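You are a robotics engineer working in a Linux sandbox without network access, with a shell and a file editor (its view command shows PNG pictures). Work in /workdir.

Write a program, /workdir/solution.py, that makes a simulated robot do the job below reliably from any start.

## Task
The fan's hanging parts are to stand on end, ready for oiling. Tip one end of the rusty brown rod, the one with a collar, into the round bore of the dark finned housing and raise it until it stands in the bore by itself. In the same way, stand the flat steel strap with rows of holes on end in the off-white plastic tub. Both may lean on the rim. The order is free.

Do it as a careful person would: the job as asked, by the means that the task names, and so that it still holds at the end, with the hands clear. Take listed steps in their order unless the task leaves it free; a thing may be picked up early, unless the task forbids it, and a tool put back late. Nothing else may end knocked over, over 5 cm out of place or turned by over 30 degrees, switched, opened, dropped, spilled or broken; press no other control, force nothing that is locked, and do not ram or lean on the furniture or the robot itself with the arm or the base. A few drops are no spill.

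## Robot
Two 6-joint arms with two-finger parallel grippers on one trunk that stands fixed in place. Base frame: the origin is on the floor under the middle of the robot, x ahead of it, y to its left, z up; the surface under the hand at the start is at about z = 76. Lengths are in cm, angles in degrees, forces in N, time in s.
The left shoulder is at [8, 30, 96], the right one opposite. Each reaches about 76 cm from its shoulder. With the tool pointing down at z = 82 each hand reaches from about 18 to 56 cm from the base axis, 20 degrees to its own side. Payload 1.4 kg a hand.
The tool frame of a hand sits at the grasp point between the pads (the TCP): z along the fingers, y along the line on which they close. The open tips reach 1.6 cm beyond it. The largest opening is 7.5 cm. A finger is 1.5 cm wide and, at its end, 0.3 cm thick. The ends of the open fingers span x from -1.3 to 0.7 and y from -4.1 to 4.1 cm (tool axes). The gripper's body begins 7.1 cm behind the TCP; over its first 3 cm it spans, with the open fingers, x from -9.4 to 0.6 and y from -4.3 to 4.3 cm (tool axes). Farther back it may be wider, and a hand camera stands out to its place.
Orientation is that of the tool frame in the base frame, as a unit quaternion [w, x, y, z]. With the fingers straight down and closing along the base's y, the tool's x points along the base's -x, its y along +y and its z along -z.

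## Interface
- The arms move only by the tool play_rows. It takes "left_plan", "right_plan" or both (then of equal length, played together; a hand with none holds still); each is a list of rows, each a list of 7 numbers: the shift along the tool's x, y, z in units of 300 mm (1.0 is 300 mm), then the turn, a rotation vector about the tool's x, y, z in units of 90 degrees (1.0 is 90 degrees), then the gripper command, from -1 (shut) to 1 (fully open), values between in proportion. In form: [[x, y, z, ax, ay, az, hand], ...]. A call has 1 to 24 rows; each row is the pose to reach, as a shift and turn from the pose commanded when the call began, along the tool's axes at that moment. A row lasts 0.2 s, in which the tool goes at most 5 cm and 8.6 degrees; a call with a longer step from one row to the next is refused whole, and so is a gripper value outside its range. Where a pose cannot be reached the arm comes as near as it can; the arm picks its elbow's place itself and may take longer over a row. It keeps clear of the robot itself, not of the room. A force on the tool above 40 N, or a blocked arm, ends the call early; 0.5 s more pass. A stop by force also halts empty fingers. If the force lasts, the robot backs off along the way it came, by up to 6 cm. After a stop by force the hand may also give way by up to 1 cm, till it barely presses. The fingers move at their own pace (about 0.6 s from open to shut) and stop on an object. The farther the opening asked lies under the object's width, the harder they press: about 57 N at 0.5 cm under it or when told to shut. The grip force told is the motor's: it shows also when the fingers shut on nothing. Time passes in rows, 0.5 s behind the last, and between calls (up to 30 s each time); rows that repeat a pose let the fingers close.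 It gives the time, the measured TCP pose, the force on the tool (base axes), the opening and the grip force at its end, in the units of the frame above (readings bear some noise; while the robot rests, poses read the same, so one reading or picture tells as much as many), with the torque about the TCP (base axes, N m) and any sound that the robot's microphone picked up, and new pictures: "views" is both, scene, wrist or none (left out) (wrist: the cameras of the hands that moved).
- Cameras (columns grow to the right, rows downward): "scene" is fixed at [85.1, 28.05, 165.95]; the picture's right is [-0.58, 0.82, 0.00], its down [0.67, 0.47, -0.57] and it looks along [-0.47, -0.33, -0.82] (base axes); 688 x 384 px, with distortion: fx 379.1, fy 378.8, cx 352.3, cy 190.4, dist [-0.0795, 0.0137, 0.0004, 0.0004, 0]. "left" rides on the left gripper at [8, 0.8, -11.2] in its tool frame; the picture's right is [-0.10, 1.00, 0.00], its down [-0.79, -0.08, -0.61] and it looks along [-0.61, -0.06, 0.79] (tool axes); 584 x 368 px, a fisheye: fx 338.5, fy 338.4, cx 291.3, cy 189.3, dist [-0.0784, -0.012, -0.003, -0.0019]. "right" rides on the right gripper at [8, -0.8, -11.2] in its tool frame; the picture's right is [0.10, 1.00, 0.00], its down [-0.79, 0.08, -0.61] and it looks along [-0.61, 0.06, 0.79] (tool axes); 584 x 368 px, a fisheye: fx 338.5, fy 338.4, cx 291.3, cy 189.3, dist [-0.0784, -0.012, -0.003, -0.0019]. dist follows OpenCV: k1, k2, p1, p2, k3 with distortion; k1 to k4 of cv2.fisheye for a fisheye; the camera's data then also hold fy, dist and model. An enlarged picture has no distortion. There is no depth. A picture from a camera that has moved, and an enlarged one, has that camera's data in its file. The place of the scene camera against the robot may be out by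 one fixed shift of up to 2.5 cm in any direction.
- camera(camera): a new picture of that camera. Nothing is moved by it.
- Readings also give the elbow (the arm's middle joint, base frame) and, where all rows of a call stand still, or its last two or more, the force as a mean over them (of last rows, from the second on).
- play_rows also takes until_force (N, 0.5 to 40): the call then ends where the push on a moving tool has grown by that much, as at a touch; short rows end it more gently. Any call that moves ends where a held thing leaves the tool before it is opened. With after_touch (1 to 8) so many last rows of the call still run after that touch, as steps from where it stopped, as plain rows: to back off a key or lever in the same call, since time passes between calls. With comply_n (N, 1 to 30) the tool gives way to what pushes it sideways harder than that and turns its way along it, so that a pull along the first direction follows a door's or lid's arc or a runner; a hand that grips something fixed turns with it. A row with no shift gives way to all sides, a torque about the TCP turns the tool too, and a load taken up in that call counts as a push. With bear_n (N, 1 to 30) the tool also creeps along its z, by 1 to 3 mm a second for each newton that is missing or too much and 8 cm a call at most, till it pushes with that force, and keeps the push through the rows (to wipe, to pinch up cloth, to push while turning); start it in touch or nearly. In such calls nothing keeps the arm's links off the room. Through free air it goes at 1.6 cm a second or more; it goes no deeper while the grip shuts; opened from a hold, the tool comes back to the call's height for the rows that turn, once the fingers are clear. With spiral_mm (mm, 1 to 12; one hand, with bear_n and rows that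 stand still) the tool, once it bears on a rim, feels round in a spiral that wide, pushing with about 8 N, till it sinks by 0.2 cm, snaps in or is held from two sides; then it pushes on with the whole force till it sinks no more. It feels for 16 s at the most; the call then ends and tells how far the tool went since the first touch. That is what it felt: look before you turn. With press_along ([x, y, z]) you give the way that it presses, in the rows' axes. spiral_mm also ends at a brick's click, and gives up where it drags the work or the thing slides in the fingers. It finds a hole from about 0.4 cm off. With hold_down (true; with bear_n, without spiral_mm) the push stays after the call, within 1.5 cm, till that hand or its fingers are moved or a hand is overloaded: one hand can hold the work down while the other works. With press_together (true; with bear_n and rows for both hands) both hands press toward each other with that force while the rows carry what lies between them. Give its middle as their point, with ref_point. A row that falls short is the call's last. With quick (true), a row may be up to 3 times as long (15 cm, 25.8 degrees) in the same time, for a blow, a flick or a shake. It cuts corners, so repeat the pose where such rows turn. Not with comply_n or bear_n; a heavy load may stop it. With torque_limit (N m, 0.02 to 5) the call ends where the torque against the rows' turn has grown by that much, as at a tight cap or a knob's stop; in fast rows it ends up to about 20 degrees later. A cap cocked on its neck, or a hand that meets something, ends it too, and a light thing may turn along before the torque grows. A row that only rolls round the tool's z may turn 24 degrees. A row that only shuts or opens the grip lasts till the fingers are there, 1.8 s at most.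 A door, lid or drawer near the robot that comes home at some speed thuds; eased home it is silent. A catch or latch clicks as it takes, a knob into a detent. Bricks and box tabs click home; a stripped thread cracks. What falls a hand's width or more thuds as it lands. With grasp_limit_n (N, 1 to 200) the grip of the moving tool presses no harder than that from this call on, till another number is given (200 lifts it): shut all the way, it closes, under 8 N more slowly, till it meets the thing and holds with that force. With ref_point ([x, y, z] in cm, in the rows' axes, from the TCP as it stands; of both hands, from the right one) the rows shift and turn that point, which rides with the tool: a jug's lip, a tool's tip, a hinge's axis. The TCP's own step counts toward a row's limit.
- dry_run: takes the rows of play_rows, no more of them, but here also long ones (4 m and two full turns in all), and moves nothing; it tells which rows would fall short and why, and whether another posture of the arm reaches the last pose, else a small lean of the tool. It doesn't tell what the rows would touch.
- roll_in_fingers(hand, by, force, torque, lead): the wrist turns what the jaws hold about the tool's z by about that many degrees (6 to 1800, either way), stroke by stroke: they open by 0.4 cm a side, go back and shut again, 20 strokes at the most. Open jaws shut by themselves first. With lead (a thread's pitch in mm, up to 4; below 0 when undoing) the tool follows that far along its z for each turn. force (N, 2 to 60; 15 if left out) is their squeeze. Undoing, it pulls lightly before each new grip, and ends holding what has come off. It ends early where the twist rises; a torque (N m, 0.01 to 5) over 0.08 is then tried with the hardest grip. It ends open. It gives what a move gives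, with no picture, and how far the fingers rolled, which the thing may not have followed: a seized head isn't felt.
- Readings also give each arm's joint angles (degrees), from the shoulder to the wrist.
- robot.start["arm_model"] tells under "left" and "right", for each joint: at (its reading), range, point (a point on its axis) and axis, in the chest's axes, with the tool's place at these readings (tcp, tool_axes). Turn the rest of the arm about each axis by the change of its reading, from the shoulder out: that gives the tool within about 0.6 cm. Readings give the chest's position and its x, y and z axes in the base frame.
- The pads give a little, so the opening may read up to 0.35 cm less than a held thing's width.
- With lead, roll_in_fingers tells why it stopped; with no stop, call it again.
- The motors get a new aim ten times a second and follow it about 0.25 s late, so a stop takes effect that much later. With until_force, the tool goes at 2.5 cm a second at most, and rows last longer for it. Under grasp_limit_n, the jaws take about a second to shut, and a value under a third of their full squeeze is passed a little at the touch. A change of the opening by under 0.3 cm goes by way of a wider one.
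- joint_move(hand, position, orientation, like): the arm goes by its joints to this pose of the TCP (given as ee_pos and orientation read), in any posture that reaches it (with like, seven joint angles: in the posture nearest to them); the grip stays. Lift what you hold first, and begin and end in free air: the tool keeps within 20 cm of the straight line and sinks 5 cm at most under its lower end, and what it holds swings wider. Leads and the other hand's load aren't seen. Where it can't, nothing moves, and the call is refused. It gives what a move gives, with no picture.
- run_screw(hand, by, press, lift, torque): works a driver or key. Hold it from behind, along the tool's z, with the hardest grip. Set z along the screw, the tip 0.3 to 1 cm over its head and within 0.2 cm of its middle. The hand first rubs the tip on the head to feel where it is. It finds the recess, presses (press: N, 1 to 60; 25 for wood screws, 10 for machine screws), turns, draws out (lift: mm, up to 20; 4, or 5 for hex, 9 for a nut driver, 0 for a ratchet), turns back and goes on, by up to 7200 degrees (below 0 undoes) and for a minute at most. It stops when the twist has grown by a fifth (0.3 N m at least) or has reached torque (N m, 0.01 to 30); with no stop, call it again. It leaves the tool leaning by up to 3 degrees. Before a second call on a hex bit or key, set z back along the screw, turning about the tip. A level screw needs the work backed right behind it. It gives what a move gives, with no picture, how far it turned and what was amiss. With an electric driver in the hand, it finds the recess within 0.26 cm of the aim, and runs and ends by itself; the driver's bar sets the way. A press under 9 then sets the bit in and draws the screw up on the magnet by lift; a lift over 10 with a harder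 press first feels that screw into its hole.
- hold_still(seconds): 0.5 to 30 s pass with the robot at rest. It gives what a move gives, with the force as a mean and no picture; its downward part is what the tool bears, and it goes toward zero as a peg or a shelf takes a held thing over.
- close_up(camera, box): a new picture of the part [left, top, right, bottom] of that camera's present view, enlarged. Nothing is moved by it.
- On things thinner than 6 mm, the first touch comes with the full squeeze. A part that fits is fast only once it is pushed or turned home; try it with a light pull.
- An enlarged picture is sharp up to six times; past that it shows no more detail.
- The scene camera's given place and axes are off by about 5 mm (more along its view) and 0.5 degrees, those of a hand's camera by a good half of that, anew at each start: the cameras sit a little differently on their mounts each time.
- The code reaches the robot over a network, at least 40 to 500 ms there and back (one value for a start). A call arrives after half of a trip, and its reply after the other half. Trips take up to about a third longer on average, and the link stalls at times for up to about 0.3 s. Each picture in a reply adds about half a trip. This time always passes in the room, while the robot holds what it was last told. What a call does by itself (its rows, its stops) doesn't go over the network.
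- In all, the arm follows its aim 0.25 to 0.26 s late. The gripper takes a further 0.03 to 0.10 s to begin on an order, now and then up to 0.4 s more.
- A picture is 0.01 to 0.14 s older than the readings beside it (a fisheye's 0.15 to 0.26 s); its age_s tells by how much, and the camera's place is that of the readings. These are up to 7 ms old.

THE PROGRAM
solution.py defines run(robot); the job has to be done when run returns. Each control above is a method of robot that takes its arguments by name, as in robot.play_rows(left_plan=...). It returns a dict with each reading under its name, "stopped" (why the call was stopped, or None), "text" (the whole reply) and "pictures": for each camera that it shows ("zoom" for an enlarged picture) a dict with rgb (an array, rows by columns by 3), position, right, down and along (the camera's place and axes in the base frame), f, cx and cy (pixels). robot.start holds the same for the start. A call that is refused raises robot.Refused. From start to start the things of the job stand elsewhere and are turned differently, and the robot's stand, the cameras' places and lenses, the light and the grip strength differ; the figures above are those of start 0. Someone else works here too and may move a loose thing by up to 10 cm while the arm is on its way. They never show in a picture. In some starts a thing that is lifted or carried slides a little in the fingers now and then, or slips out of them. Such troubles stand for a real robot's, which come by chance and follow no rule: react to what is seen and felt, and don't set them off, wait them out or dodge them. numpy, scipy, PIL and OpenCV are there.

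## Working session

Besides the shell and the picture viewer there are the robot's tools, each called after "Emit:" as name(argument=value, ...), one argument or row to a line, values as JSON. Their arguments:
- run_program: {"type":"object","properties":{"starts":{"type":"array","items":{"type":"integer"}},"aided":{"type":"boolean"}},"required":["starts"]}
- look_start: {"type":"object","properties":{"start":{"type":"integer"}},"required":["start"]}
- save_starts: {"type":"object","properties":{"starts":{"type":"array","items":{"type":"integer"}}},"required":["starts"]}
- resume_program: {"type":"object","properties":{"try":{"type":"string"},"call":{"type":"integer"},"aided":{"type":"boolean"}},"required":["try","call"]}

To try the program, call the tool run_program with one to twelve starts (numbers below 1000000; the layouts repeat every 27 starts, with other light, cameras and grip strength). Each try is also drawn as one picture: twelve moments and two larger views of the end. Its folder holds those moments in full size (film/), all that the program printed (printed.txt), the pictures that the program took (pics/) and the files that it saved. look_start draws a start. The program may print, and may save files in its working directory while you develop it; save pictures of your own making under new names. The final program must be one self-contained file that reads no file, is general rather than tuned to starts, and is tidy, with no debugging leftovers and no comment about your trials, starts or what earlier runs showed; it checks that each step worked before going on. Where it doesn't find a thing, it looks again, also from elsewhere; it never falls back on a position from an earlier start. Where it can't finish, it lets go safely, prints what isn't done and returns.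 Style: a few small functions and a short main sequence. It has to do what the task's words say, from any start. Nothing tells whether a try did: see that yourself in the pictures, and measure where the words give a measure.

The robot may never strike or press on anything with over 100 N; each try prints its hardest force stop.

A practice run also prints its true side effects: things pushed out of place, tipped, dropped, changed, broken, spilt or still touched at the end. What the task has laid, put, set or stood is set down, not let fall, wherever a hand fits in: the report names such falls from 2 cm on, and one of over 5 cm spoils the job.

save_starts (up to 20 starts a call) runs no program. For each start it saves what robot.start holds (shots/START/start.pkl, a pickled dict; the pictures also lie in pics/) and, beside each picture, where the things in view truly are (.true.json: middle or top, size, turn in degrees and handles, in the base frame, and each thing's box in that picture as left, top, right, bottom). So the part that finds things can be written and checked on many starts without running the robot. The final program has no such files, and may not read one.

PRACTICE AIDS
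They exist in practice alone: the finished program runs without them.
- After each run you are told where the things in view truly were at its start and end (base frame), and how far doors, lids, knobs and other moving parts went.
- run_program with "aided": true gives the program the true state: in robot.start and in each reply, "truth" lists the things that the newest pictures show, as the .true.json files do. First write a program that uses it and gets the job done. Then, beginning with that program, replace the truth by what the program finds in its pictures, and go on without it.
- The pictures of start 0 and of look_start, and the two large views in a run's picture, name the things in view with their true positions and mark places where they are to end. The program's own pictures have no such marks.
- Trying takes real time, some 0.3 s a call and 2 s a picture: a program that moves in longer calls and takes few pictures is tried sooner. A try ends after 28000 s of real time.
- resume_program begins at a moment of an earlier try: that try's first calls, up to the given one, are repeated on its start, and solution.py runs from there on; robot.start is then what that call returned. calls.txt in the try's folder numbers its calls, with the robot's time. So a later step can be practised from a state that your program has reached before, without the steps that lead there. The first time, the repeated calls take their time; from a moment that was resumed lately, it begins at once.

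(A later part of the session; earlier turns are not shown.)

```bash
cd /workdir; cat src/p4_world.py src/p5_plan.py; cat dev/off.py dev/v9.py dev/v10.py dev/probe2.py
```

```text
# ---------------------------------------------------------------- what is known of the bench

CELL = 0.5


def lookout(hand, outward, roll=0):
    """Joint angles from which the hand's camera overlooks the bench; with a roll it looks back from farther out."""
    shoulder = 20 if roll else -5
    return np.array([SIDE[hand] * outward, shoulder, 91 - shoulder, 83, 0, SIDE[hand] * roll])


def lookup(chart, points):
    index = ((points[..., :2] - WORKSPACE[:, 0]) / CELL + 0.5).astype(int)
    return chart[index[..., 0].clip(0, chart.shape[0] - 1), index[..., 1].clip(0, chart.shape[1] - 1)]


def box_distance(bounds, points):
    over = np.abs(points - bounds.mean(1)) - np.ptp(bounds, axis=1) / 2
    return norm(np.maximum(over, 0), axis=-1) + np.minimum(over.max(-1), 0)


def body_distance(thing, pose, points):
    """Distance from a thing's body; a vessel's reaches from its rim down to the bench."""
    local = (points - origin(pose)) @ pose[:3, :3]
    if thing in VESSEL:
        return box_distance(np.outer([thing.half_length, thing.half_width, thing.z - TABLE], [-1, 1]), local)
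    beside, above = thing.distance(local) - thing.wall, local[..., 2]
    return np.hypot(np.maximum(beside, 0), np.maximum(above, 0)) + np.minimum(np.maximum(beside, above), 0)


class World:
    """The arms, the places of the job's things and a chart of everything else."""

    def __init__(self, robot):
        self.robot = robot
        self.arms = {hand: Arm(robot, hand) for hand in SIDE}
        self.errors = {hand: np.zeros(6) for hand in SIDE}
        self.scene = View("scene", robot.start["pictures"]["scene"], self.arms)
        self.views, self.matches, self.places, self.stood = [], [], {}, set()
        self.ceiling = np.zeros(plane(WORKSPACE, CELL, 0).shape[:2])
        self.off_bench = self.free = self.ceiling

    def snap(self, hand):
        return View(hand, self.robot.camera(camera=hand)["pictures"][hand], self.arms)

    def zoom(self, corners):
        """A list with an enlarged scene picture that holds the given pixels; empty if they are out of view."""
        low, high = np.nan_to_num([corners.min(0), corners.max(0)]).clip(0, self.scene.colour.shape[1::-1]).astype(int)
        if min(high - low) < 20:
            return []
        view = View("scene", self.robot.close_up(camera="scene", box=[*low.tolist(), *high.tolist()])["pictures"]["zoom"], self.arms)
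        view.pose = self.scene.pose
        return [view]

    def zoom_on(self, pose, radius):
        return self.zoom(self.scene.project(origin(pose) + circle(radius, 12)))

    def tiles(self):
        """Enlarged scene pictures of all that the arms could reach."""
        reach = plane(WORKSPACE, 3, TABLE).reshape(-1, 3)
        pixels = self.scene.project(reach[(reach[:, 0] > 10) & (norm(reach[:, :2], axis=1) < 85)])
        size = np.array(self.scene.colour.shape[1::-1]) / 3
        boxes = [np.array([corner - 0.04, corner + 1.04]) * size for corner in grid(range(3), range(3)).reshape(-1, 2)]
        return [view for low, high in boxes if ((pixels > low) & (pixels < high)).all(1).sum() > 12 for view in self.zoom(np.array([low, high]))]

    def register(self, views, rough=False):
        """Tie new views to the known ones, and so learn where the cameras and the hands truly are."""
        known = len(self.views)
        for view in views:
            if view.q is not None:
                view.pose = forward(view.camera, view.q + self.errors[view.camera]) @ inv(forward(view.camera, view.q)) @ view.given
            view.find_marks()
        self.views += views
        pairs = [(n, m, a, b) for (m, b), (n, a) in itertools.combinations(enumerate(self.views), 2) if n >= known and m < 24]
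        if rough:
            adjust(self.views, [(n, m, *rays) for n, m, a, b in pairs if (a.q is None) != (b.q is None) for rays in common_marks(a, b, 7)])
        self.matches += [(n, m, *rays) for n, m, a, b in pairs for rays in common_marks(a, b, 2)]
        for hand, (steady, latest) in adjust(self.views + [self.scene], self.matches).items():
            self.errors[hand] = steady
            self.arms[hand].error = steady + latest * (views[-1].camera == hand)

    def outline_bench(self):
        """Chart the distance from the stretch of bench whose marks were matched."""
        marks = [(on_table(self.views[n].pose, a), on_table(self.views[m].pose, b)) for n, m, a, b in self.matches]
        marks = np.array([a for a, b in marks if norm(a - b) < 0.2])
        beyond = np.ones(self.ceiling.shape, np.uint8)
        if len(marks):
            cv2.fillConvexPoly(beyond, cv2.convexHull(np.int32((marks - WORKSPACE[:, 0]) / CELL)[:, ::-1].copy()), 0)
            self.off_bench = ndimage.distance_transform_edt(beyond) * CELL

    def chart(self, views):
        """Carve away all space through which some view sees bare bench; other things may stand in what is left."""
        points = plane(WORKSPACE, CELL, TABLE)
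        masks = [view.bare() for view in views]
        solid, heights = np.ones(points.shape[:2], bool), np.zeros(points.shape[:2])
        for height in range(19):
            seen = np.array([view.sample(points + (0, 0, height), mask) for view, mask in zip(views, masks)])
            if height == 0:
                free = (seen >= 0.5).sum(0) > (seen < 0.5).sum(0)
            solid &= (seen < 0.5).any(0) & ~(seen >= 0.5).any(0)
            heights += solid
        for thing, pose in self.places.items():
            if thing not in self.stood and thing is not HOUSING:
                own = thing.distance(apply(inv(pose), points)) < (2 if thing is ROD else 1.2)
                heights[own], free[own] = 0, True
        heights[box_distance(PLINTH, points + (0, 0, 7)) < 5] = 0
        cone = -2.5 * norm(plane(square(3) + (0, CELL), CELL, 0), axis=-1)
        self.ceiling = ndimage.grey_dilation(np.where(heights > 0, TABLE + heights + 0.5, TABLE - 20), structure=cone)
        patches = ndimage.label(free & (self.off_bench < 1))[0]
        bench = patches == 1 + np.bincount(patches.ravel(), minlength=2)[1:].argmax()
        self.free = ndimage.distance_transform_edt(ndimage.binary_closing(bench)) * CELL

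    def room(self, points, but=()):
        """Distances from what is surely there (the plinth, the job's things) and from what the chart only suspects."""
        sure = [box_distance(PLINTH, points), box_distance(COLUMN, points)]
        sure += [body_distance(thing, pose, points) for thing, pose in self.places.items() if thing not in but]
        return np.min(sure, 0), (points[..., 2] - lookup(self.ceiling, points)) / 1.5


# ---------------------------------------------------------------- planning

HOVER = 8.0
IMPOSSIBLE = 100.0
HANDOVER = 6.0


@dataclass
class Grasp:
    hand: str
    tool: np.ndarray        # the tool's pose in the thing's frame
    turned: int             # 180 if the hand faces the thing's other end
    offset: float           # from the thing's middle to the fingertips, away from the foot
    cost: float
    for_standing: bool


@dataclass
class Stand:
    """How a held thing goes into its vessel. Its x axis points to the foot."""
    thing: Thing
    droop: float            # how far the foot is let sink in the fingers at the lift
    facing: float           # bearing of the hand from the thing
    leaning: float          # bearing toward which the top leans
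    entry_tilt: float

    def pose(self, vessel, height, tilt=None):
        """The thing's pose with its foot so high over the vessel's floor; it rises toward upright on the way down."""
        depth, (low_tilt, _, aside) = VESSEL[self.thing].z - VESSEL[self.thing].floor, LEAN[self.thing]
        share = np.clip(height / (depth + 1), 0, 1)
        tilt = low_tilt + (self.entry_tilt - low_tilt) * share**2 if tilt is None else tilt
        foot = shift(*origin(vessel)) @ spin("z", self.leaning) @ shift(x=aside * (1 - share), z=height - depth)
        return foot @ spin("y", tilt) @ spin("z", self.facing - self.leaning) @ spin("y", 90) @ shift(x=-self.thing.half_length)


LEAN = {ROD: (7, 13, 0.0), STRAP: (12, 21, 0.6)}    # tilt at the touch, tilt at the release, foot's way off the middle


def opening(thing):
    return min(2 * thing.half_width + 3, 7.0)


def spine(thing):
    """Points that span a thing, in its frame."""
    return grid(np.linspace(-1, 1, 9) * thing.half_length, np.array([-1, 1]) * thing.half_width, [0]).reshape(-1, 3)


def drooped(tool, droop):
    """The tool's pose in the thing's frame after the thing has swung about the fingertips."""
    return tool @ shift(*FINGERTIP) @ spin("y", droop) @ shift(*-FINGERTIP)


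def strain(room, wanted, needed=-np.inf):
    return (np.clip(wanted - room, 0, 3 * wanted) / wanted) ** 2 + IMPOSSIBLE * (room < needed)


def hand_cost(world, hand, tools, width, but, reach=0.5, over_bench=None):
    """How awkward tool poses are: near the arm's limits, or near something."""
    q, spare = inverse(hand, tools)
    cost = 3 * strain(spare, reach + 3, reach) + (q[..., 4] / 90) ** 2
    ok = cost < IMPOSSIBLE
    points = apply(tools[ok], np.concatenate(hand_parts(width)))
    _, elbow, forearm, wrist, _ = (origin(link) for link in links(hand, q[ok]))
    points = np.concatenate([points, np.stack([wrist, forearm, (elbow + forearm) / 2], 1)], 1)
    girth = np.r_[np.zeros(points.shape[1] - 3), 4.5, 4.5, 4.5]
    sure, suspected = (room - girth for room in world.room(points, but))
    if over_bench:
        sure = np.minimum(sure, points[..., 2] - girth - TABLE)
    cost[ok] += 6 * strain(sure.min(1), 3, 0.6) + 3 * strain(suspected.min(1), 2.5)
    return cost


def grasps(thing):
    """All the ways in which a hand might take a lying thing."""
    offsets, sideways = ((-11, -7, -3, 0, 4, 7, 11), (-35, -18, 0, 18, 35)) if thing is ROD else ((-4, 0, 4.7), (0,))
    for hand, turned, offset, pitch, side in itertools.product(SIDE, (0, 180), offsets, (-20, 0, 12, 24), sideways):
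        tips = shift(x=-offset, z=TABLE - thing.z + 1.2 * abs(np.tan(np.radians(side))))
        tool = spin("z", turned) @ tips @ spin("x", 180 + side) @ spin("y", pitch) @ shift(*-FINGERTIP)
        cost = (pitch / (35 if thing is ROD else 22)) ** 2 + (side / 15) ** 2 + (offset / 7) ** 2 * (thing is ROD)
        yield Grasp(hand, tool, turned, offset, cost, 3 < offset < 8 and not side and (thing is STRAP or not turned))


def grasp_cost(world, thing, poses, grasp):
    tools = poses @ grasp.tool
    both = np.stack([tools, tools @ shift(z=-HOVER)])
    return hand_cost(world, grasp.hand, both, opening(thing), [thing]).max(0) + grasp.cost


def best_stand(world, thing, grasp):
    """The cheapest way to stand the thing up from this grasp, and its cost."""
    vessel = world.places[VESSEL[thing]]
    depth = VESSEL[thing].z - VESSEL[thing].floor
    x, y, _ = arm_base(grasp.hand) - origin(vessel)
    leans, droops, tilts = (range(0, 360, 45), (0,), (8, 20)) if thing is ROD else ((0, 180), (0, 30, 45), (12, 24))
    choices = np.array(list(itertools.product(droops, np.degrees(np.arctan2(y, x)) + np.arange(-90, 91, 10), leans, tilts))).T
    choices[2] += choices[1]
    stands = Stand(thing, *choices)
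    held = drooped(spin("z", grasp.turned) @ grasp.tool, stands.droop)
    leaning = stands.pose(vessel, 0, LEAN[thing][1]) @ held
    path = [stands.pose(vessel, height) @ held for height in (depth + 5, depth / 2, 0)] + [leaning, leaning @ shift(z=-7)]
    costs = hand_cost(world, grasp.hand, np.stack(path), 2 * thing.half_width + 2, [thing], 2, True)
    costs = costs.max(0) + costs.mean(0) / 2 + (stands.entry_tilt / 30) ** 2 + 1.0 * (stands.droop > 0)
    return costs.min(), Stand(thing, *choices[:, costs.argmin()])


def pinned(thing, poses):
    """Whether the thing lies too close to the plinth to be lifted."""
    over = apply(poses, spine(thing))
    over[..., 2] = PLINTH[2].mean()
    return box_distance(PLINTH, over).min(-1) < 2


def between(start, end, share):
    """Poses on the bench that lead from one to another."""
    turn = (heading(end) - heading(start) + 180) % 360 - 180
    place = origin(start) + np.multiply.outer(share, origin(end) - origin(start))
    return shift(*np.moveaxis(place, -1, 0)) @ spin("z", heading(start) + np.multiply.outer(share, turn))


def heading(pose):
    return np.degrees(np.arctan2(pose[..., 1, 0], pose[..., 0, 0]))


def spots(world, thing):
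    """Poses on bare bench, clear of everything, where the thing could be put down; many are near where it lies."""
    now, chance = world.places[thing], np.random.default_rng(0)
    far = shift(*chance.uniform((15, -60), (62, 60), (4000, 2)).T, thing.z) @ spin("z", chance.uniform(0, 360, 4000))
    near = shift(*chance.normal(0, 9, (2, 1500))) @ now @ spin("z", chance.normal(0, 25, 1500))
    picks = []
    for poses, count in ((far, 300), (near, 120)):
        points = apply(poses, spine(thing))
        clear = (lookup(world.free, points).min(1) > 2) & (world.room(points, [thing])[0].min(1) > 3.5) & ~pinned(thing, poses)
        picks.append(poses[clear][:count])
    return np.concatenate(picks)


def slide_cost(world, thing, ends):
    """How awkward it is to slide the thing straight to these poses."""
    points = apply(between(world.places[thing], ends, np.linspace(0.15, 1, 8)), spine(thing))
    sure, suspected = world.room(points, [thing])
    return (6 * strain(sure.min((0, 2)), 1.5, 0.3) + 4 * strain(suspected.min(2), 1).mean(0)
            + norm(np.diff(points, axis=0), axis=-1).sum(0).max(1) / 8)


def plan(world, thing):
    """The next move for a lying thing: a grasp, and either a way to stand it up or a better spot to put it."""
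    now, options = world.places[thing], list(grasps(thing))
    stuck = pinned(thing, now)
    stands = [best_stand(world, thing, grasp) if grasp.for_standing else (np.inf, None) for grasp in options]
    finish = np.array([cost for cost, _ in stands])
    take = np.array([grasp_cost(world, thing, now[None], grasp)[0] for grasp in options])
    best = np.argmin(take + finish)
    cheapest = (np.inf if stuck else take[best] + finish[best], options[best], stands[best][1])
    if cheapest[0] > HANDOVER:
        places = spots(world, thing)
        useful = (finish < IMPOSSIBLE) | (take < IMPOSSIBLE) | [grasp.cost < 0.5 for grasp in options]
        hold = np.array([grasp_cost(world, thing, places, grasp) if use else np.full(len(places), np.inf) for grasp, use in zip(options, useful)])
        rest = (hold + finish[:, None]).min(0)
        rest = np.minimum(rest, (hold + HANDOVER + (hold + rest).min(1, keepdims=True)).min(0))
        way = slide_cost(world, thing, places) if stuck else norm(origin(places) - origin(now), axis=1) / 40
        total = take[:, None] + HANDOVER + way + hold + rest
        if total.size and total.min() < cheapest[0]:
            best, spot = np.unravel_index(total.argmin(), total.shape)
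            cheapest = (total.min(), options[best], places[spot])
    if cheapest[0] >= IMPOSSIBLE:
        raise Trouble(f"no way is seen to take the {thing.name} to the {VESSEL[thing].name}")
    return cheapest
"""offline helpers"""
import sys,pickle,time,glob,json,warnings
import numpy as np, cv2
np.set_printoptions(suppress=True,linewidth=200,precision=2)
import lib
src=''.join(open(f).read() for f in sorted(glob.glob('/workdir/src/p*.py')))
open('/workdir/dev/work.py','w').write(src)
import work as W
from work import *
def rq(hand,r):
    T=shift(*r[hand+'_ee_pos']);T[:3,:3]=Rotation.from_quat(r[hand+'_orientation'],scalar_first=True).as_matrix()
    return inverse(hand,T)[0]
class FA:
    def __init__(s,hand,r): s.hand,s.r=hand,r
    def angles(s): return rq(s.hand,s.r)
    def width(s): return s.r[s.hand+'_gripper_width']
def arms_of(r): return {h:FA(h,r) for h in SIDE}
def truths(s):
    T=lib.load(s%27)[1];out={}
    for n,t in T.items():
        for k,key in dict(rod='down-rod',strap='strap',tub='plastic tub',housing='bore').items():
            if key in n: out[k]=t
    return out
def old_dump(s):
    D=pickle.load(open(f'/workdir/runs/009_start{s}/data.pkl','rb'))
    return [View('scene',t,arms_of(D['scene'])) for t in D['tiles']]+[View(h,r['pictures'][h],arms_of(r)) for r in D['views'] for h in SIDE]
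def u8(c,g=200): 
    o=np.clip(np.nan_to_num(c)*g,0,255).astype(np.uint8);o[np.isnan(c[...,0])]=(0,0,120);return o
def sheet(ims,cols,name,scale=1):
    h=max(i.shape[0] for i in ims);w=max(i.shape[1] for i in ims);rows=-(-len(ims)//cols)
    S=np.zeros((rows*h,cols*w,3),np.uint8)
    for k,i in enumerate(ims):
        if i.ndim==2: i=np.dstack([i]*3)
        S[k//cols*h:k//cols*h+i.shape[0],k%cols*w:k%cols*w+i.shape[1]]=i
    if scale!=1: S=cv2.resize(S,None,fx=scale,fy=scale,interpolation=cv2.INTER_AREA if scale<1 else cv2.INTER_LINEAR)
    lib.save(name,S)
from off import *
warnings.simplefilter('ignore')
class FW(World):
    def __init__(s,scene):
        s.arms={h:type('A',(),{})() for h in SIDE};s.views,s.matches,s.places,s.stood=[],[],{},set();s.errors={h:np.zeros(6) for h in SIDE};s.scene=scene
        s.ceiling=np.zeros(plane(WORKSPACE,CELL,0).shape[:2]);s.off_bench=s.free=s.ceiling
if __name__=='__main__':
  ims=[]
  for s in [28,29,30,45,47]:
    V,sc=pickle.load(open(f'/workdir/runs/010_start{s}/views.pkl','rb'))
    t=time.time();w=FW(sc);w.register(V,True);w.outline_bench();t1=time.time()
    cnt=np.zeros(len(V),int)
    for i,j,a,b in w.matches: cnt[[i,j]]+=1
    g=np.array([norm(on_table(V[i].pose,a)-on_table(V[j].pose,b)) for i,j,a,b in w.matches])
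    print(s,'%.1f'%(t1-t),cnt,np.percentile(g,[50,90,99,100]),w.errors)
    T=truths(s);out=''
    for th in (ROD,STRAP,HOUSING,TUB):
        t=T[th.name];c=np.array(t.get('centre',t.get('top'))[:2])
        p=find(V,th,shift(z=th.z),WORKSPACE,lambda p:0)
        if th is ROD: p=collar_first(V,p)
        w.places[th]=p
        out+=f' | {th.name} {p[:2,3]-c} '+('' if th.rounding else '%.1f'%((heading(p)-t['yaw']-(180 if th is ROD else 90)+90)%360-90))
    t2=time.time();w.chart(V);print(out,'%.1f %.1f'%(t2-t1,time.time()-t2))
    H=np.clip(w.ceiling-76,0,20);P=plane(WORKSPACE,CELL,TABLE)
    o=cv2.applyColorMap(np.uint8(H*12.5),cv2.COLORMAP_JET)[...,::-1].copy();o[H==0]=255;o[w.free>2]=(200,255,200)
    ims+=[o];w.arms=None;pickle.dump(w.__dict__,open(f'/tmp/w{s}.pkl','wb'))
  sheet(ims,2,'a.png',1.5)
from v9 import *
import os
def build(s):
    f=f'/tmp/w{s}.pkl';w=FW(None)
    if os.path.exists(f): w.__dict__=pickle.load(open(f,'rb'));return w
    V=old_dump(s);V=V[9:]+V[:9];w=FW(V[-1]);w.scene=__import__('copy').copy(V[-1]);w.register(V,True);w.outline_bench()
    for th in (ROD,STRAP,HOUSING,TUB):
        p=find(V,th,shift(z=th.z),WORKSPACE,lambda p:-1.*(lookup(w.off_bench,p)>14))
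        w.places[th]=collar_first(V,p) if th is ROD else p
    w.chart(V);w.arms=None;w.views=[];pickle.dump(w.__dict__,open(f,'wb'));return w
def desc(g): 
    e=Rotation.from_matrix((spin('x',180)@spin('z',g.turned)@g.tool)[:3,:3]).as_euler('XYZ',degrees=True)
    return f'{g.hand[0]} turn{g.turned} off{g.offset} side{e[0]:.0f} pitch{e[1]:.0f}'
if __name__=='__main__':
  for s in map(int,sys.argv[1:]):
    w=build(s)
    for th in (ROD,STRAP):
        for k in range(4):
            t=time.time()
            try: c,g,nx=plan(w,th)
            except Trouble as e: print(s,th.name,'FAIL',e);break
            st=isinstance(nx,Stand)
            if st:
                x,y,_=arm_base(g.hand)-origin(w.places[VESSEL[th]]);b=np.degrees(np.arctan2(y,x))
                d=f'STAND dist{np.hypot(x,y):.0f} droop{nx.droop:.0f} face{nx.facing-b:.0f} lean{nx.leaning-nx.facing:.0f} entry{nx.entry_tilt:.0f}'
            else: d=f"{'SLIDE' if pinned(th,w.places[th]) else 'RELAY'} {origin(w.places[th])[:2].round(0)} {heading(w.places[th]):.0f} -> {origin(nx)[:2].round(0)} {heading(nx):.0f}"
            print(s,th.name,f'cost {c:.1f}',desc(g),d,'%.1fs'%(time.time()-t))
            if st: w.places[th]=nx.pose(w.places[VESSEL[th]],0,LEAN[th][1]);break
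            w.places[th]=nx
import sys,pickle; sys.path.insert(0,'/workdir/dev')
from work import *
class Rec:
    def __init__(s,robot): s.r=robot;s.start=robot.start;s.Refused=robot.Refused;s.log=[]
    def __getattr__(s,n):
        def f(**k):
            r=getattr(s.r,n)(**k);s.log.append((n,k,r));return r
        return f
def run(robot):
    robot=Rec(robot);w=World(robot);views=[]
    for a in w.arms.values():
        a.opening=.4;a.move(shift(z=10)@a.pose())
    for h,a in w.arms.items():
        for out,roll in [(-5,0),(-50,0),(-15,-110),(5,110),(40,0),(85,0)]:
            a.swing(lookout(h,out,roll));views.append(w.snap(h))
    for i in range(3):
        for j in range(3): views+=w.zoom(np.array([[i*224,j*125],[i*224+240,j*125+134]]))
    pickle.dump((views,w.scene),open('views.pkl','wb'))
```

```bash
cd /workdir/dev; cat tab2.py; python3 tab2.py; ls ../runs; cat ../mk.py | head -30
```

```text
import sys; sys.path.insert(0,'/workdir/dev')
from lib import *
for s in range(27):
    d,T=load(s)
    def g(k):
        for n,t in T.items():
            if k in n: return t
    r,st,tb,h=g('down-rod'),g('strap'),g('tub'),g('bore')
    f=lambda t:'(%5.1f,%5.1f)'%tuple(t.get('centre',t.get('top'))[:2]) if t else '(  ?  ,  ?  )'
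    print(f"{s:2d} rod {f(r)} yaw {r['yaw'] if r else 0:6.1f} | strap {f(st)} ax {(st['yaw']+90) if st else 0:6.1f} | tub {f(tb)} | bore {f(h)} | cam {np.round(d['pictures']['scene']['position'])}")
 0 rod ( 19.7, -5.8) yaw -103.0 | strap ( 40.5, 18.0) ax  113.0 | tub ( 50.7,-31.4) | bore ( 77.0,  1.5) | cam [ 85.  28. 166.]
 1 rod ( 20.3,-13.1) yaw -167.0 | strap ( 45.8,-16.7) ax  218.0 | tub ( 18.0,-56.6) | bore ( 59.0,-49.9) | cam [ 80. -84. 154.]
 2 rod ( 22.9, -7.8) yaw -129.0 | strap ( 52.0, 17.7) ax   48.0 | tub ( 52.6,-31.5) | bore ( 77.0,  1.5) | cam [ 94.  13. 164.]
 3 rod ( 35.2, 11.1) yaw  -36.0 | strap ( 15.1, 49.1) ax  207.0 | tub ( 51.6, 18.1) | bore ( 49.9, 59.0) | cam [-31.  29. 164.]
 4 rod ( 32.8,-25.1) yaw  -69.0 | strap ( 51.4, 21.4) ax  -88.0 | tub ( 49.8,-32.2) | bore ( 77.0,  1.5) | cam [123.  12. 185.]
 5 rod ( 24.2,  8.7) yaw  142.0 | strap ( 43.4, 28.8) ax  114.0 | tub ( 43.3,-23.3) | bore ( 77.0, 11.5) | cam [116.  -6. 193.]
 6 rod ( 28.8, 35.7) yaw  104.0 | strap ( 40.8, 21.6) ax  256.0 | tub ( 44.0,-23.8) | bore ( 77.0, 11.5) | cam [ 90. -29. 164.]
 7 rod ( 32.3, -9.7) yaw   85.0 | strap ( 41.0,-45.5) ax  -26.0 | tub (  6.0,-62.7) | bore ( 52.0,-64.0) | cam [  66. -124.  195.]
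 8 rod ( 55.2,-20.5) yaw -101.0 | strap ( 44.8, 15.5) ax  252.0 | tub ( 80.3,-10.0) | bore ( 78.1, 30.8) | cam [120.  30. 146.]
 9 rod ( 25.3, -7.1) yaw   88.0 | strap ( 50.8,-14.8) ax  -14.0 | tub ( 24.1,-55.6) | bore ( 62.6,-46.3) | cam [100. -66. 199.]
10 rod ( 31.0, -8.5) yaw   23.0 | strap ( 40.8,-28.2) ax  -18.0 | tub ( 12.2,-58.3) | bore ( 55.5,-53.4) | cam [ 96. -49. 169.]
11 rod ( 20.2, 15.6) yaw -132.0 | strap ( 20.0, 49.9) ax  141.0 | tub ( 50.9, 12.4) | bore ( 49.9, 59.0) | cam [ 71.  99. 195.]
12 rod ( 21.9, -1.7) yaw  -90.0 | strap ( 50.8, 27.2) ax  -79.0 | tub ( 48.0,-21.4) | bore ( 77.0, 11.5) | cam [ 88.  32. 165.]
13 rod ( 30.0,-11.8) yaw   49.0 | strap ( 45.4,-16.4) ax  158.0 | tub ( 14.1,-50.9) | bore ( 59.0,-49.9) | cam [ 92. -18. 176.]
14 rod ( 23.9,  8.4) yaw  -64.0 | strap ( 28.6, 44.1) ax   21.0 | tub ( 62.3, 20.2) | bore ( 53.4, 55.5) | cam [ 92.  37. 168.]
15 rod ( 40.9,  7.6) yaw  -50.0 | strap ( 19.9, 41.6) ax  178.0 | tub ( 57.5, 12.0) | bore ( 53.4, 55.5) | cam [100.  56. 160.]
16 rod ( 28.0, 16.2) yaw  -82.0 | strap ( 25.9, 51.1) ax  195.0 | tub ( 69.1, 21.3) | bore ( 64.0, 59.0) | cam [127.  41. 147.]
17 rod ( 25.3, -3.9) yaw -125.0 | strap ( 44.1, 20.5) ax   11.0 | tub ( 52.1,-21.5) | bore ( 77.0, 11.5) | cam [146. -15. 158.]
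18 rod ( 17.4, 14.3) yaw  -90.0 | strap ( 17.9, 49.0) ax  -31.0 | tub ( 52.7,  6.0) | bore ( 53.4, 55.5) | cam [123.  41. 189.]
19 rod ( 36.0,  6.1) yaw  149.0 | strap ( 62.2, 31.9) ax  222.0 | tub ( 77.5, -8.9) | bore ( 78.1, 37.8) | cam [112.  49. 154.]
20 rod ( 16.7,-18.8) yaw  152.0 | strap ( 57.1,-11.9) ax  -18.0 | tub ( 26.6,-55.4) | bore ( 62.6,-46.3) | cam [ 49. -99. 147.]
21 rod ( 21.5, 41.2) yaw   97.0 | strap ( 44.6, 22.4) ax  172.0 | tub ( 47.3,-14.5) | bore ( 77.0, 16.5) | cam [104.  17. 164.]
22 rod ( 28.7,  6.2) yaw  -59.0 | strap ( 25.2, 41.4) ax  229.0 | tub ( 49.6, 12.7) | bore ( 49.9, 59.0) | cam [-22.  40. 159.]
23 rod ( 22.0, 11.8) yaw  -92.0 | strap ( 16.8, 50.9) ax  243.0 | tub ( 55.6,  8.6) | bore (  ?  ,  ?  ) | cam [127.  16. 189.]
24 rod ( 45.1, -6.9) yaw -101.0 | strap ( 55.4, 12.7) ax  226.0 | tub ( 80.5,-14.1) | bore ( 78.1, 30.8) | cam [102.  36. 162.]
25 rod ( 31.4, -9.6) yaw  -83.0 | strap ( 49.4, 27.8) ax  126.0 | tub ( 44.8,-22.4) | bore ( 77.0, 11.5) | cam [108.  -3. 152.]
26 rod ( 25.4,-13.3) yaw   53.0 | strap ( 41.6,-16.3) ax  221.0 | tub ( 15.3,-62.4) | bore (  ?  ,  ?  ) | cam [-61. -45. 191.]
003_start0
004_start2
005_start0
005_start17
005_start25
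006_start0
007_start25
008_start25
009_start1
009_start16
009_start18
009_start20
009_start22
009_start24
009_start26
009_start3
009_start7
009_start8
010_start28
010_start29
010_start30
010_start45
010_start47
import sys
from PIL import Image
def sheet(files,out,cols=2,scale=1):
    ims=[Image.open(f).convert('RGB') for f in files]
    ims=[i.resize((int(i.width*scale),int(i.height*scale)),Image.LANCZOS) for i in ims]
    w=max(i.width for i in ims);h=max(i.height for i in ims)
    rows=(len(ims)+cols-1)//cols
    S=Image.new('RGB',(w*cols,h*rows))
    for k,i in enumerate(ims): S.paste(i,((k%cols)*w,(k//cols)*h))
    S.save(out)
if __name__=='__main__':
    sheet(sys.argv[4:],sys.argv[1],int(sys.argv[2]),float(sys.argv[3]))
```

```bash
cd /workdir/dev; time python3 v10.py 28 29 30 47 45 7 8 16 22 24 2>&1 | tail -50
```

```text
28 rod cost 12.6 r turn180 off7 side-0 pitch0 SLIDE [ 21. -13.] 12 -> [ 30. -10.] 81 4.7s
28 rod cost 2.0 r turn0 off7 side-0 pitch24 STAND dist57 droop0 face10 lean315 entry8 2.3s
28 strap cost 2.7 r turn180 off4.7 side-0 pitch-20 STAND dist29 droop45 face30 lean180 entry12 1.0s
29 rod cost 11.6 l turn180 off7 side-0 pitch0 SLIDE [23. -8.] 49 -> [33. -4.] 54 8.4s
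29 rod cost 2.4 l turn0 off7 side-0 pitch0 STAND dist78 droop0 face0 lean0 entry20 1.8s
29 strap cost 7.6 l turn180 off-4 side-0 pitch0 RELAY [53. 16.] 46 -> [36.  7.] -21 2.3s
29 strap cost 1.0 r turn0 off4.7 side-0 pitch0 STAND dist47 droop0 face0 lean180 entry12 1.0s
30 rod cost 1.1 l turn0 off7 side-0 pitch0 STAND dist54 droop0 face0 lean270 entry8 2.1s
30 strap cost 7.6 l turn180 off4.7 side-0 pitch0 SLIDE [17. 49.] 26 -> [19. 51.] 17 2.1s
30 strap cost 1.2 l turn180 off4.7 side-0 pitch12 STAND dist48 droop0 face0 lean180 entry12 1.1s
47 rod cost 14.7 r turn180 off4 side-0 pitch12 SLIDE [ 17. -19.] -30 -> [ 30. -10.] 81 2.8s
47 rod cost 4.0 r turn0 off7 side-0 pitch12 STAND dist59 droop0 face10 lean270 entry8 1.8s
47 strap cost 9.1 r turn180 off-4 side-0 pitch-20 RELAY [ 57. -13.] -19 -> [ 54. -13.] -45 1.6s
47 strap cost 1.3 r turn0 off4.7 side-0 pitch12 STAND dist33 droop0 face-20 lean180 entry12 0.8s
45 rod FAIL no way is seen to take the rod to the housing
45 strap cost 1.1 l turn180 off4.7 side-0 pitch0 STAND dist53 droop0 face0 lean180 entry12 0.9s
7 rod cost 1.8 r turn0 off7 side-0 pitch12 STAND dist57 droop0 face0 lean225 entry8 1.8s
7 strap cost 13.2 r turn180 off4.7 side-0 pitch-20 STAND dist33 droop45 face0 lean180 entry12 1.6s
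8 rod cost 9.2 r turn180 off-3 side-0 pitch0 RELAY [ 55. -20.] 79 -> [34.  4.] 100 2.9s
8 rod cost 1.3 l turn0 off7 side-0 pitch0 STAND dist71 droop0 face0 lean315 entry8 1.7s
8 strap cost 8.7 l turn0 off-4 side-0 pitch0 RELAY [44. 16.] 72 -> [40.  6.] 123 1.9s
8 strap cost 2.4 r turn0 off4.7 side-0 pitch0 STAND dist76 droop30 face0 lean0 entry24 0.3s
16 rod cost 12.3 l turn0 off-3 side18 pitch0 RELAY [28. 16.] 97 -> [37. 18.] 106 4.2s
16 rod cost 1.4 l turn0 off7 side-0 pitch0 STAND dist65 droop0 face-10 lean270 entry8 1.7s
16 strap cost 1.6 l turn180 off4.7 side-0 pitch0 STAND dist64 droop45 face10 lean0 entry12 0.5s
22 rod cost 2.1 l turn0 off7 side-0 pitch0 STAND dist52 droop0 face-20 lean270 entry8 2.3s
22 strap cost 4.3 l turn180 off4.7 side-0 pitch0 STAND dist47 droop0 face10 lean180 entry12 1.2s
24 rod cost 8.2 r turn180 off-3 side-0 pitch0 RELAY [46. -7.] 79 -> [39.  5.] 83 7.8s
24 rod cost 1.5 l turn0 off7 side-0 pitch0 STAND dist73 droop0 face0 lean315 entry20 1.9s
24 strap cost 26.8 l turn0 off4.7 side-0 pitch12 RELAY [57. 13.] 46 -> [44.  3.] 28 1.4s
24 strap cost 5.1 r turn180 off4.7 side-0 pitch-20 STAND dist78 droop45 face0 lean0 entry24 0.3s
real	1m11.097s
user	1m10.054s
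sys	0m0.588s
```

View /workdir/start0/pics/000_scene.png

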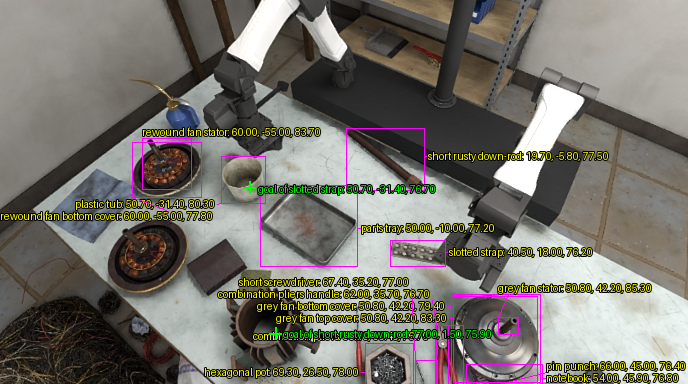

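```bash
cd /workdir; ls runs/010_start45 runs/010_start45/film runs/005_start0; cat runs/010_start45/calls.txt | head -50; cat dev/exp.py | head -80
```

```text
runs/005_start0:
calls.txt
data.pkl
film
film.png
pics
printed.txt
solution.py

runs/010_start45:
calls.txt
film
film.png
pics
printed.txt
solution.py
views.pkl

runs/010_start45/film:
00_0s.png
01_6s.png
02_13s.png
03_19s.png
04_28s.png
05_33s.png
06_33s.png
07_40s.png
08_46s.png
09_52s.png
10_59s.png
11_61s.png
1 2.0 s play_rows
2 4.1 s play_rows
3 6.0 s play_rows
4 6.1 s camera
5 9.1 s play_rows
6 9.2 s camera
7 13.2 s play_rows
8 13.3 s camera
9 19.0 s play_rows
10 23.9 s play_rows
11 24.0 s camera
12 28.0 s play_rows
13 28.1 s camera
14 31.1 s play_rows
15 31.2 s camera
16 33.1 s play_rows
17 33.3 s camera
18 36.2 s play_rows
19 36.4 s camera
20 40.4 s play_rows
21 40.5 s camera
22 46.0 s play_rows
23 51.1 s play_rows
24 51.2 s camera
25 55.4 s play_rows
26 55.5 s camera
27 58.5 s play_rows
28 58.6 s camera
29 58.8 s close_up
30 59.0 s close_up
31 59.2 s close_up
32 59.5 s close_up
33 59.7 s close_up
34 59.9 s close_up
35 60.1 s close_up
36 60.3 s close_up
37 60.5 s close_up
from kin import *
from lib import project
np.set_printoptions(suppress=True,linewidth=200,precision=2)
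def truth(r,key):
    for t in r.get('truth',[]):
        if key in t['name']: return t
def show(a,key,tag=''):
    t=truth(a.r,key);p,R=a.pose()
    if t: print('     ',tag,key,t['centre'],'yaw',t['yaw'],'tilt',t['tilt'],t['foot_top_z'],'in tool',R.T@(np.array(t['centre'])-p))
    else: print('     ',tag,'no truth')
def grasp_R(d,alpha):
    R=np.array([d,np.cross([0,0,-1],d),[0,0,-1.]]).T
    return R@rot('y',alpha)
def settle(a,p,n=2):
    for i in range(n):
        e=np.asarray(p)-a.pose()[0]
        if np.linalg.norm(e)<.15: break
        a.line(a.p+e,hold=1)
def zoom(robot,c,half=40):
    u,v=project(robot.start['pictures']['scene'],np.array(c,float));b=[int(u-half*1.8),int(v-half),int(u+half*1.8),int(v+half)]
    return robot.close_up(camera='scene',box=[max(0,b[0]),max(0,b[1]),min(688,b[2]),min(384,b[3])])
```

```bash
cd /workdir; cat runs/008_start25/solution.py; tail -30 runs/008_start25/printed.txt; ls runs/008_start25; cat runs/007_start25/solution.py
```

```text
import sys,pickle,re; sys.path.insert(0,'/workdir/dev')
from exp import *
log=open('log.txt','w');sys.stdout=log
def run(robot):
    a=Arm(robot,'left');a.line(a.p+[0,0,7])
    def probe(tag,poses):
        rows=[[*map(float,a.R.T@(np.array(p)-a.p)/30),*map(float,turn(a.R,R)/90),a.grip] for p,R in poses]
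        t=robot.dry_run(left_plan=rows)['text'];print(tag,t[:170])
    a.goto([28,0,93],DOWN);a.set_grip(0)
    for x in [12,14,15,16,17,18,19]:
        probe(f'down x={x}',[([x,0,93],DOWN),([x,0,77.6],DOWN)])
    for z in [77.6,80,84,86,88]:
        probe(f'in z={z}',[([28,0,z],DOWN),([8,0,z],DOWN)])
    R=tool(-90)
    for z in [77.6,84]:
        probe(f'in side z={z}',[([30,0,z],R),([8,0,z],R)])
    a.set_grip(7.5)
    for z in [77.6,84]:
        probe(f'in side open z={z}',[([30,0,z],R),([8,0,z],R)])
    for y in [18,22,26,30,36,42,48]:
        probe(f'in y={y}',[([35,y,93],DOWN),([35,y,77.6],DOWN),([10,y,77.6],DOWN)])
    a.goto([30,40,95],DOWN);R=tool(90);a.goto([10,62,95],R)
    probe('end',[([10,62,77.6],R),([10,40,77.6],R)])
    a.set_grip(7.5);a.joints(np.array([0,-35,130,35,0,0.]));a.report('park');robot.camera(camera='scene')
    log.flush()
calls.txt
film
film.png
log.txt
pics
printed.txt
solution.py
import sys,pickle; sys.path.insert(0,'/workdir/dev')
from exp import *
log=open('log.txt','w');sys.stdout=log
def run(robot):
    tip=np.array([-.3,0,1.6])
    a=Arm(robot,'right');a.line(a.p+[0,0,5])
    for off in [0,6,10]:
        t=truth(robot.camera(camera='scene'),'rod');y=np.radians(t['yaw']);d=np.array([np.cos(y),np.sin(y),0]);c=np.array(t['centre'])
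        if d@(base('right')-c)<0: d=-d
        R=grasp_R(d,0);g=c-off*d;g[2]=76
        a.grip=1;a.goto(g+[0,0,8]-R@tip,R);settle(a,g+[0,0,8]-R@tip);a.report('hover')
        a.line(a.p-[0,0,6.],views='wrist')
        a.line(a.p-[0,0,4],step=.4,until_force=5);print('  tip',a.pose()[0]+a.pose()[1]@tip)
        a.set_grip(0,5,views='both');a.report('shut');show(a,'rod')
        p0=a.p.copy()
        a.line(a.p+[0,0,8],step=1,views='both');a.report('lift');show(a,'rod')
        a.r=robot.hold_still(seconds=8);a.report('wait');show(a,'rod')
        a.line(p0+[0,0,3]);show(a,'rod')
        a.line(a.p-[0,0,5],step=.4,until_force=8);show(a,'rod')
        a.set_grip(7.5);a.line(a.p+[0,0,16]);show(a,'rod')
    a.goto([30,-40,100],tool(-20,10))
    a=Arm(robot,'left');a.line(a.p+[0,0,5])
    for lim in [8,4,2]:
        t=truth(robot.camera(camera='scene'),'strap');y=np.radians(t['yaw']);d=np.array([-np.sin(y),np.cos(y),0]);c=np.array(t['centre'])
        if t['tilt']>5: break
        if d@(base('left')-c)<0: d=-d
        R=grasp_R(d,0);g=c-4.7*d;g[2]=76
        a.grip=1;a.goto(g+[0,0,6]-R@tip,R);settle(a,g+[0,0,6]-R@tip)
        a.line(a.p-[0,0,4.])
        a.line(a.p-[0,0,4],step=.4,until_force=5);print('  tip',a.pose()[0]+a.pose()[1]@tip)
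        a.set_grip(0,8,grasp_limit_n=lim,views='scene');a.report('shut');show(a,'strap')
        p0=a.p.copy()
        for h in [3,6,9]:
            a.line(p0+[0,0,h]+d*(11.7-np.sqrt(11.7**2-h*h)),step=1,hold=3);a.report('lift');show(a,'strap')
        zoom(robot,a.p)
        for h in [6,3]:
            a.line(p0+[0,0,h]+d*(11.7-np.sqrt(11.7**2-h*h)),step=1);show(a,'strap')
        a.line(p0,step=.5);show(a,'strap')
        a.set_grip(7.5,grasp_limit_n=200);a.line(a.p+[0,0,16]);show(a,'strap')
    log.flush()
```

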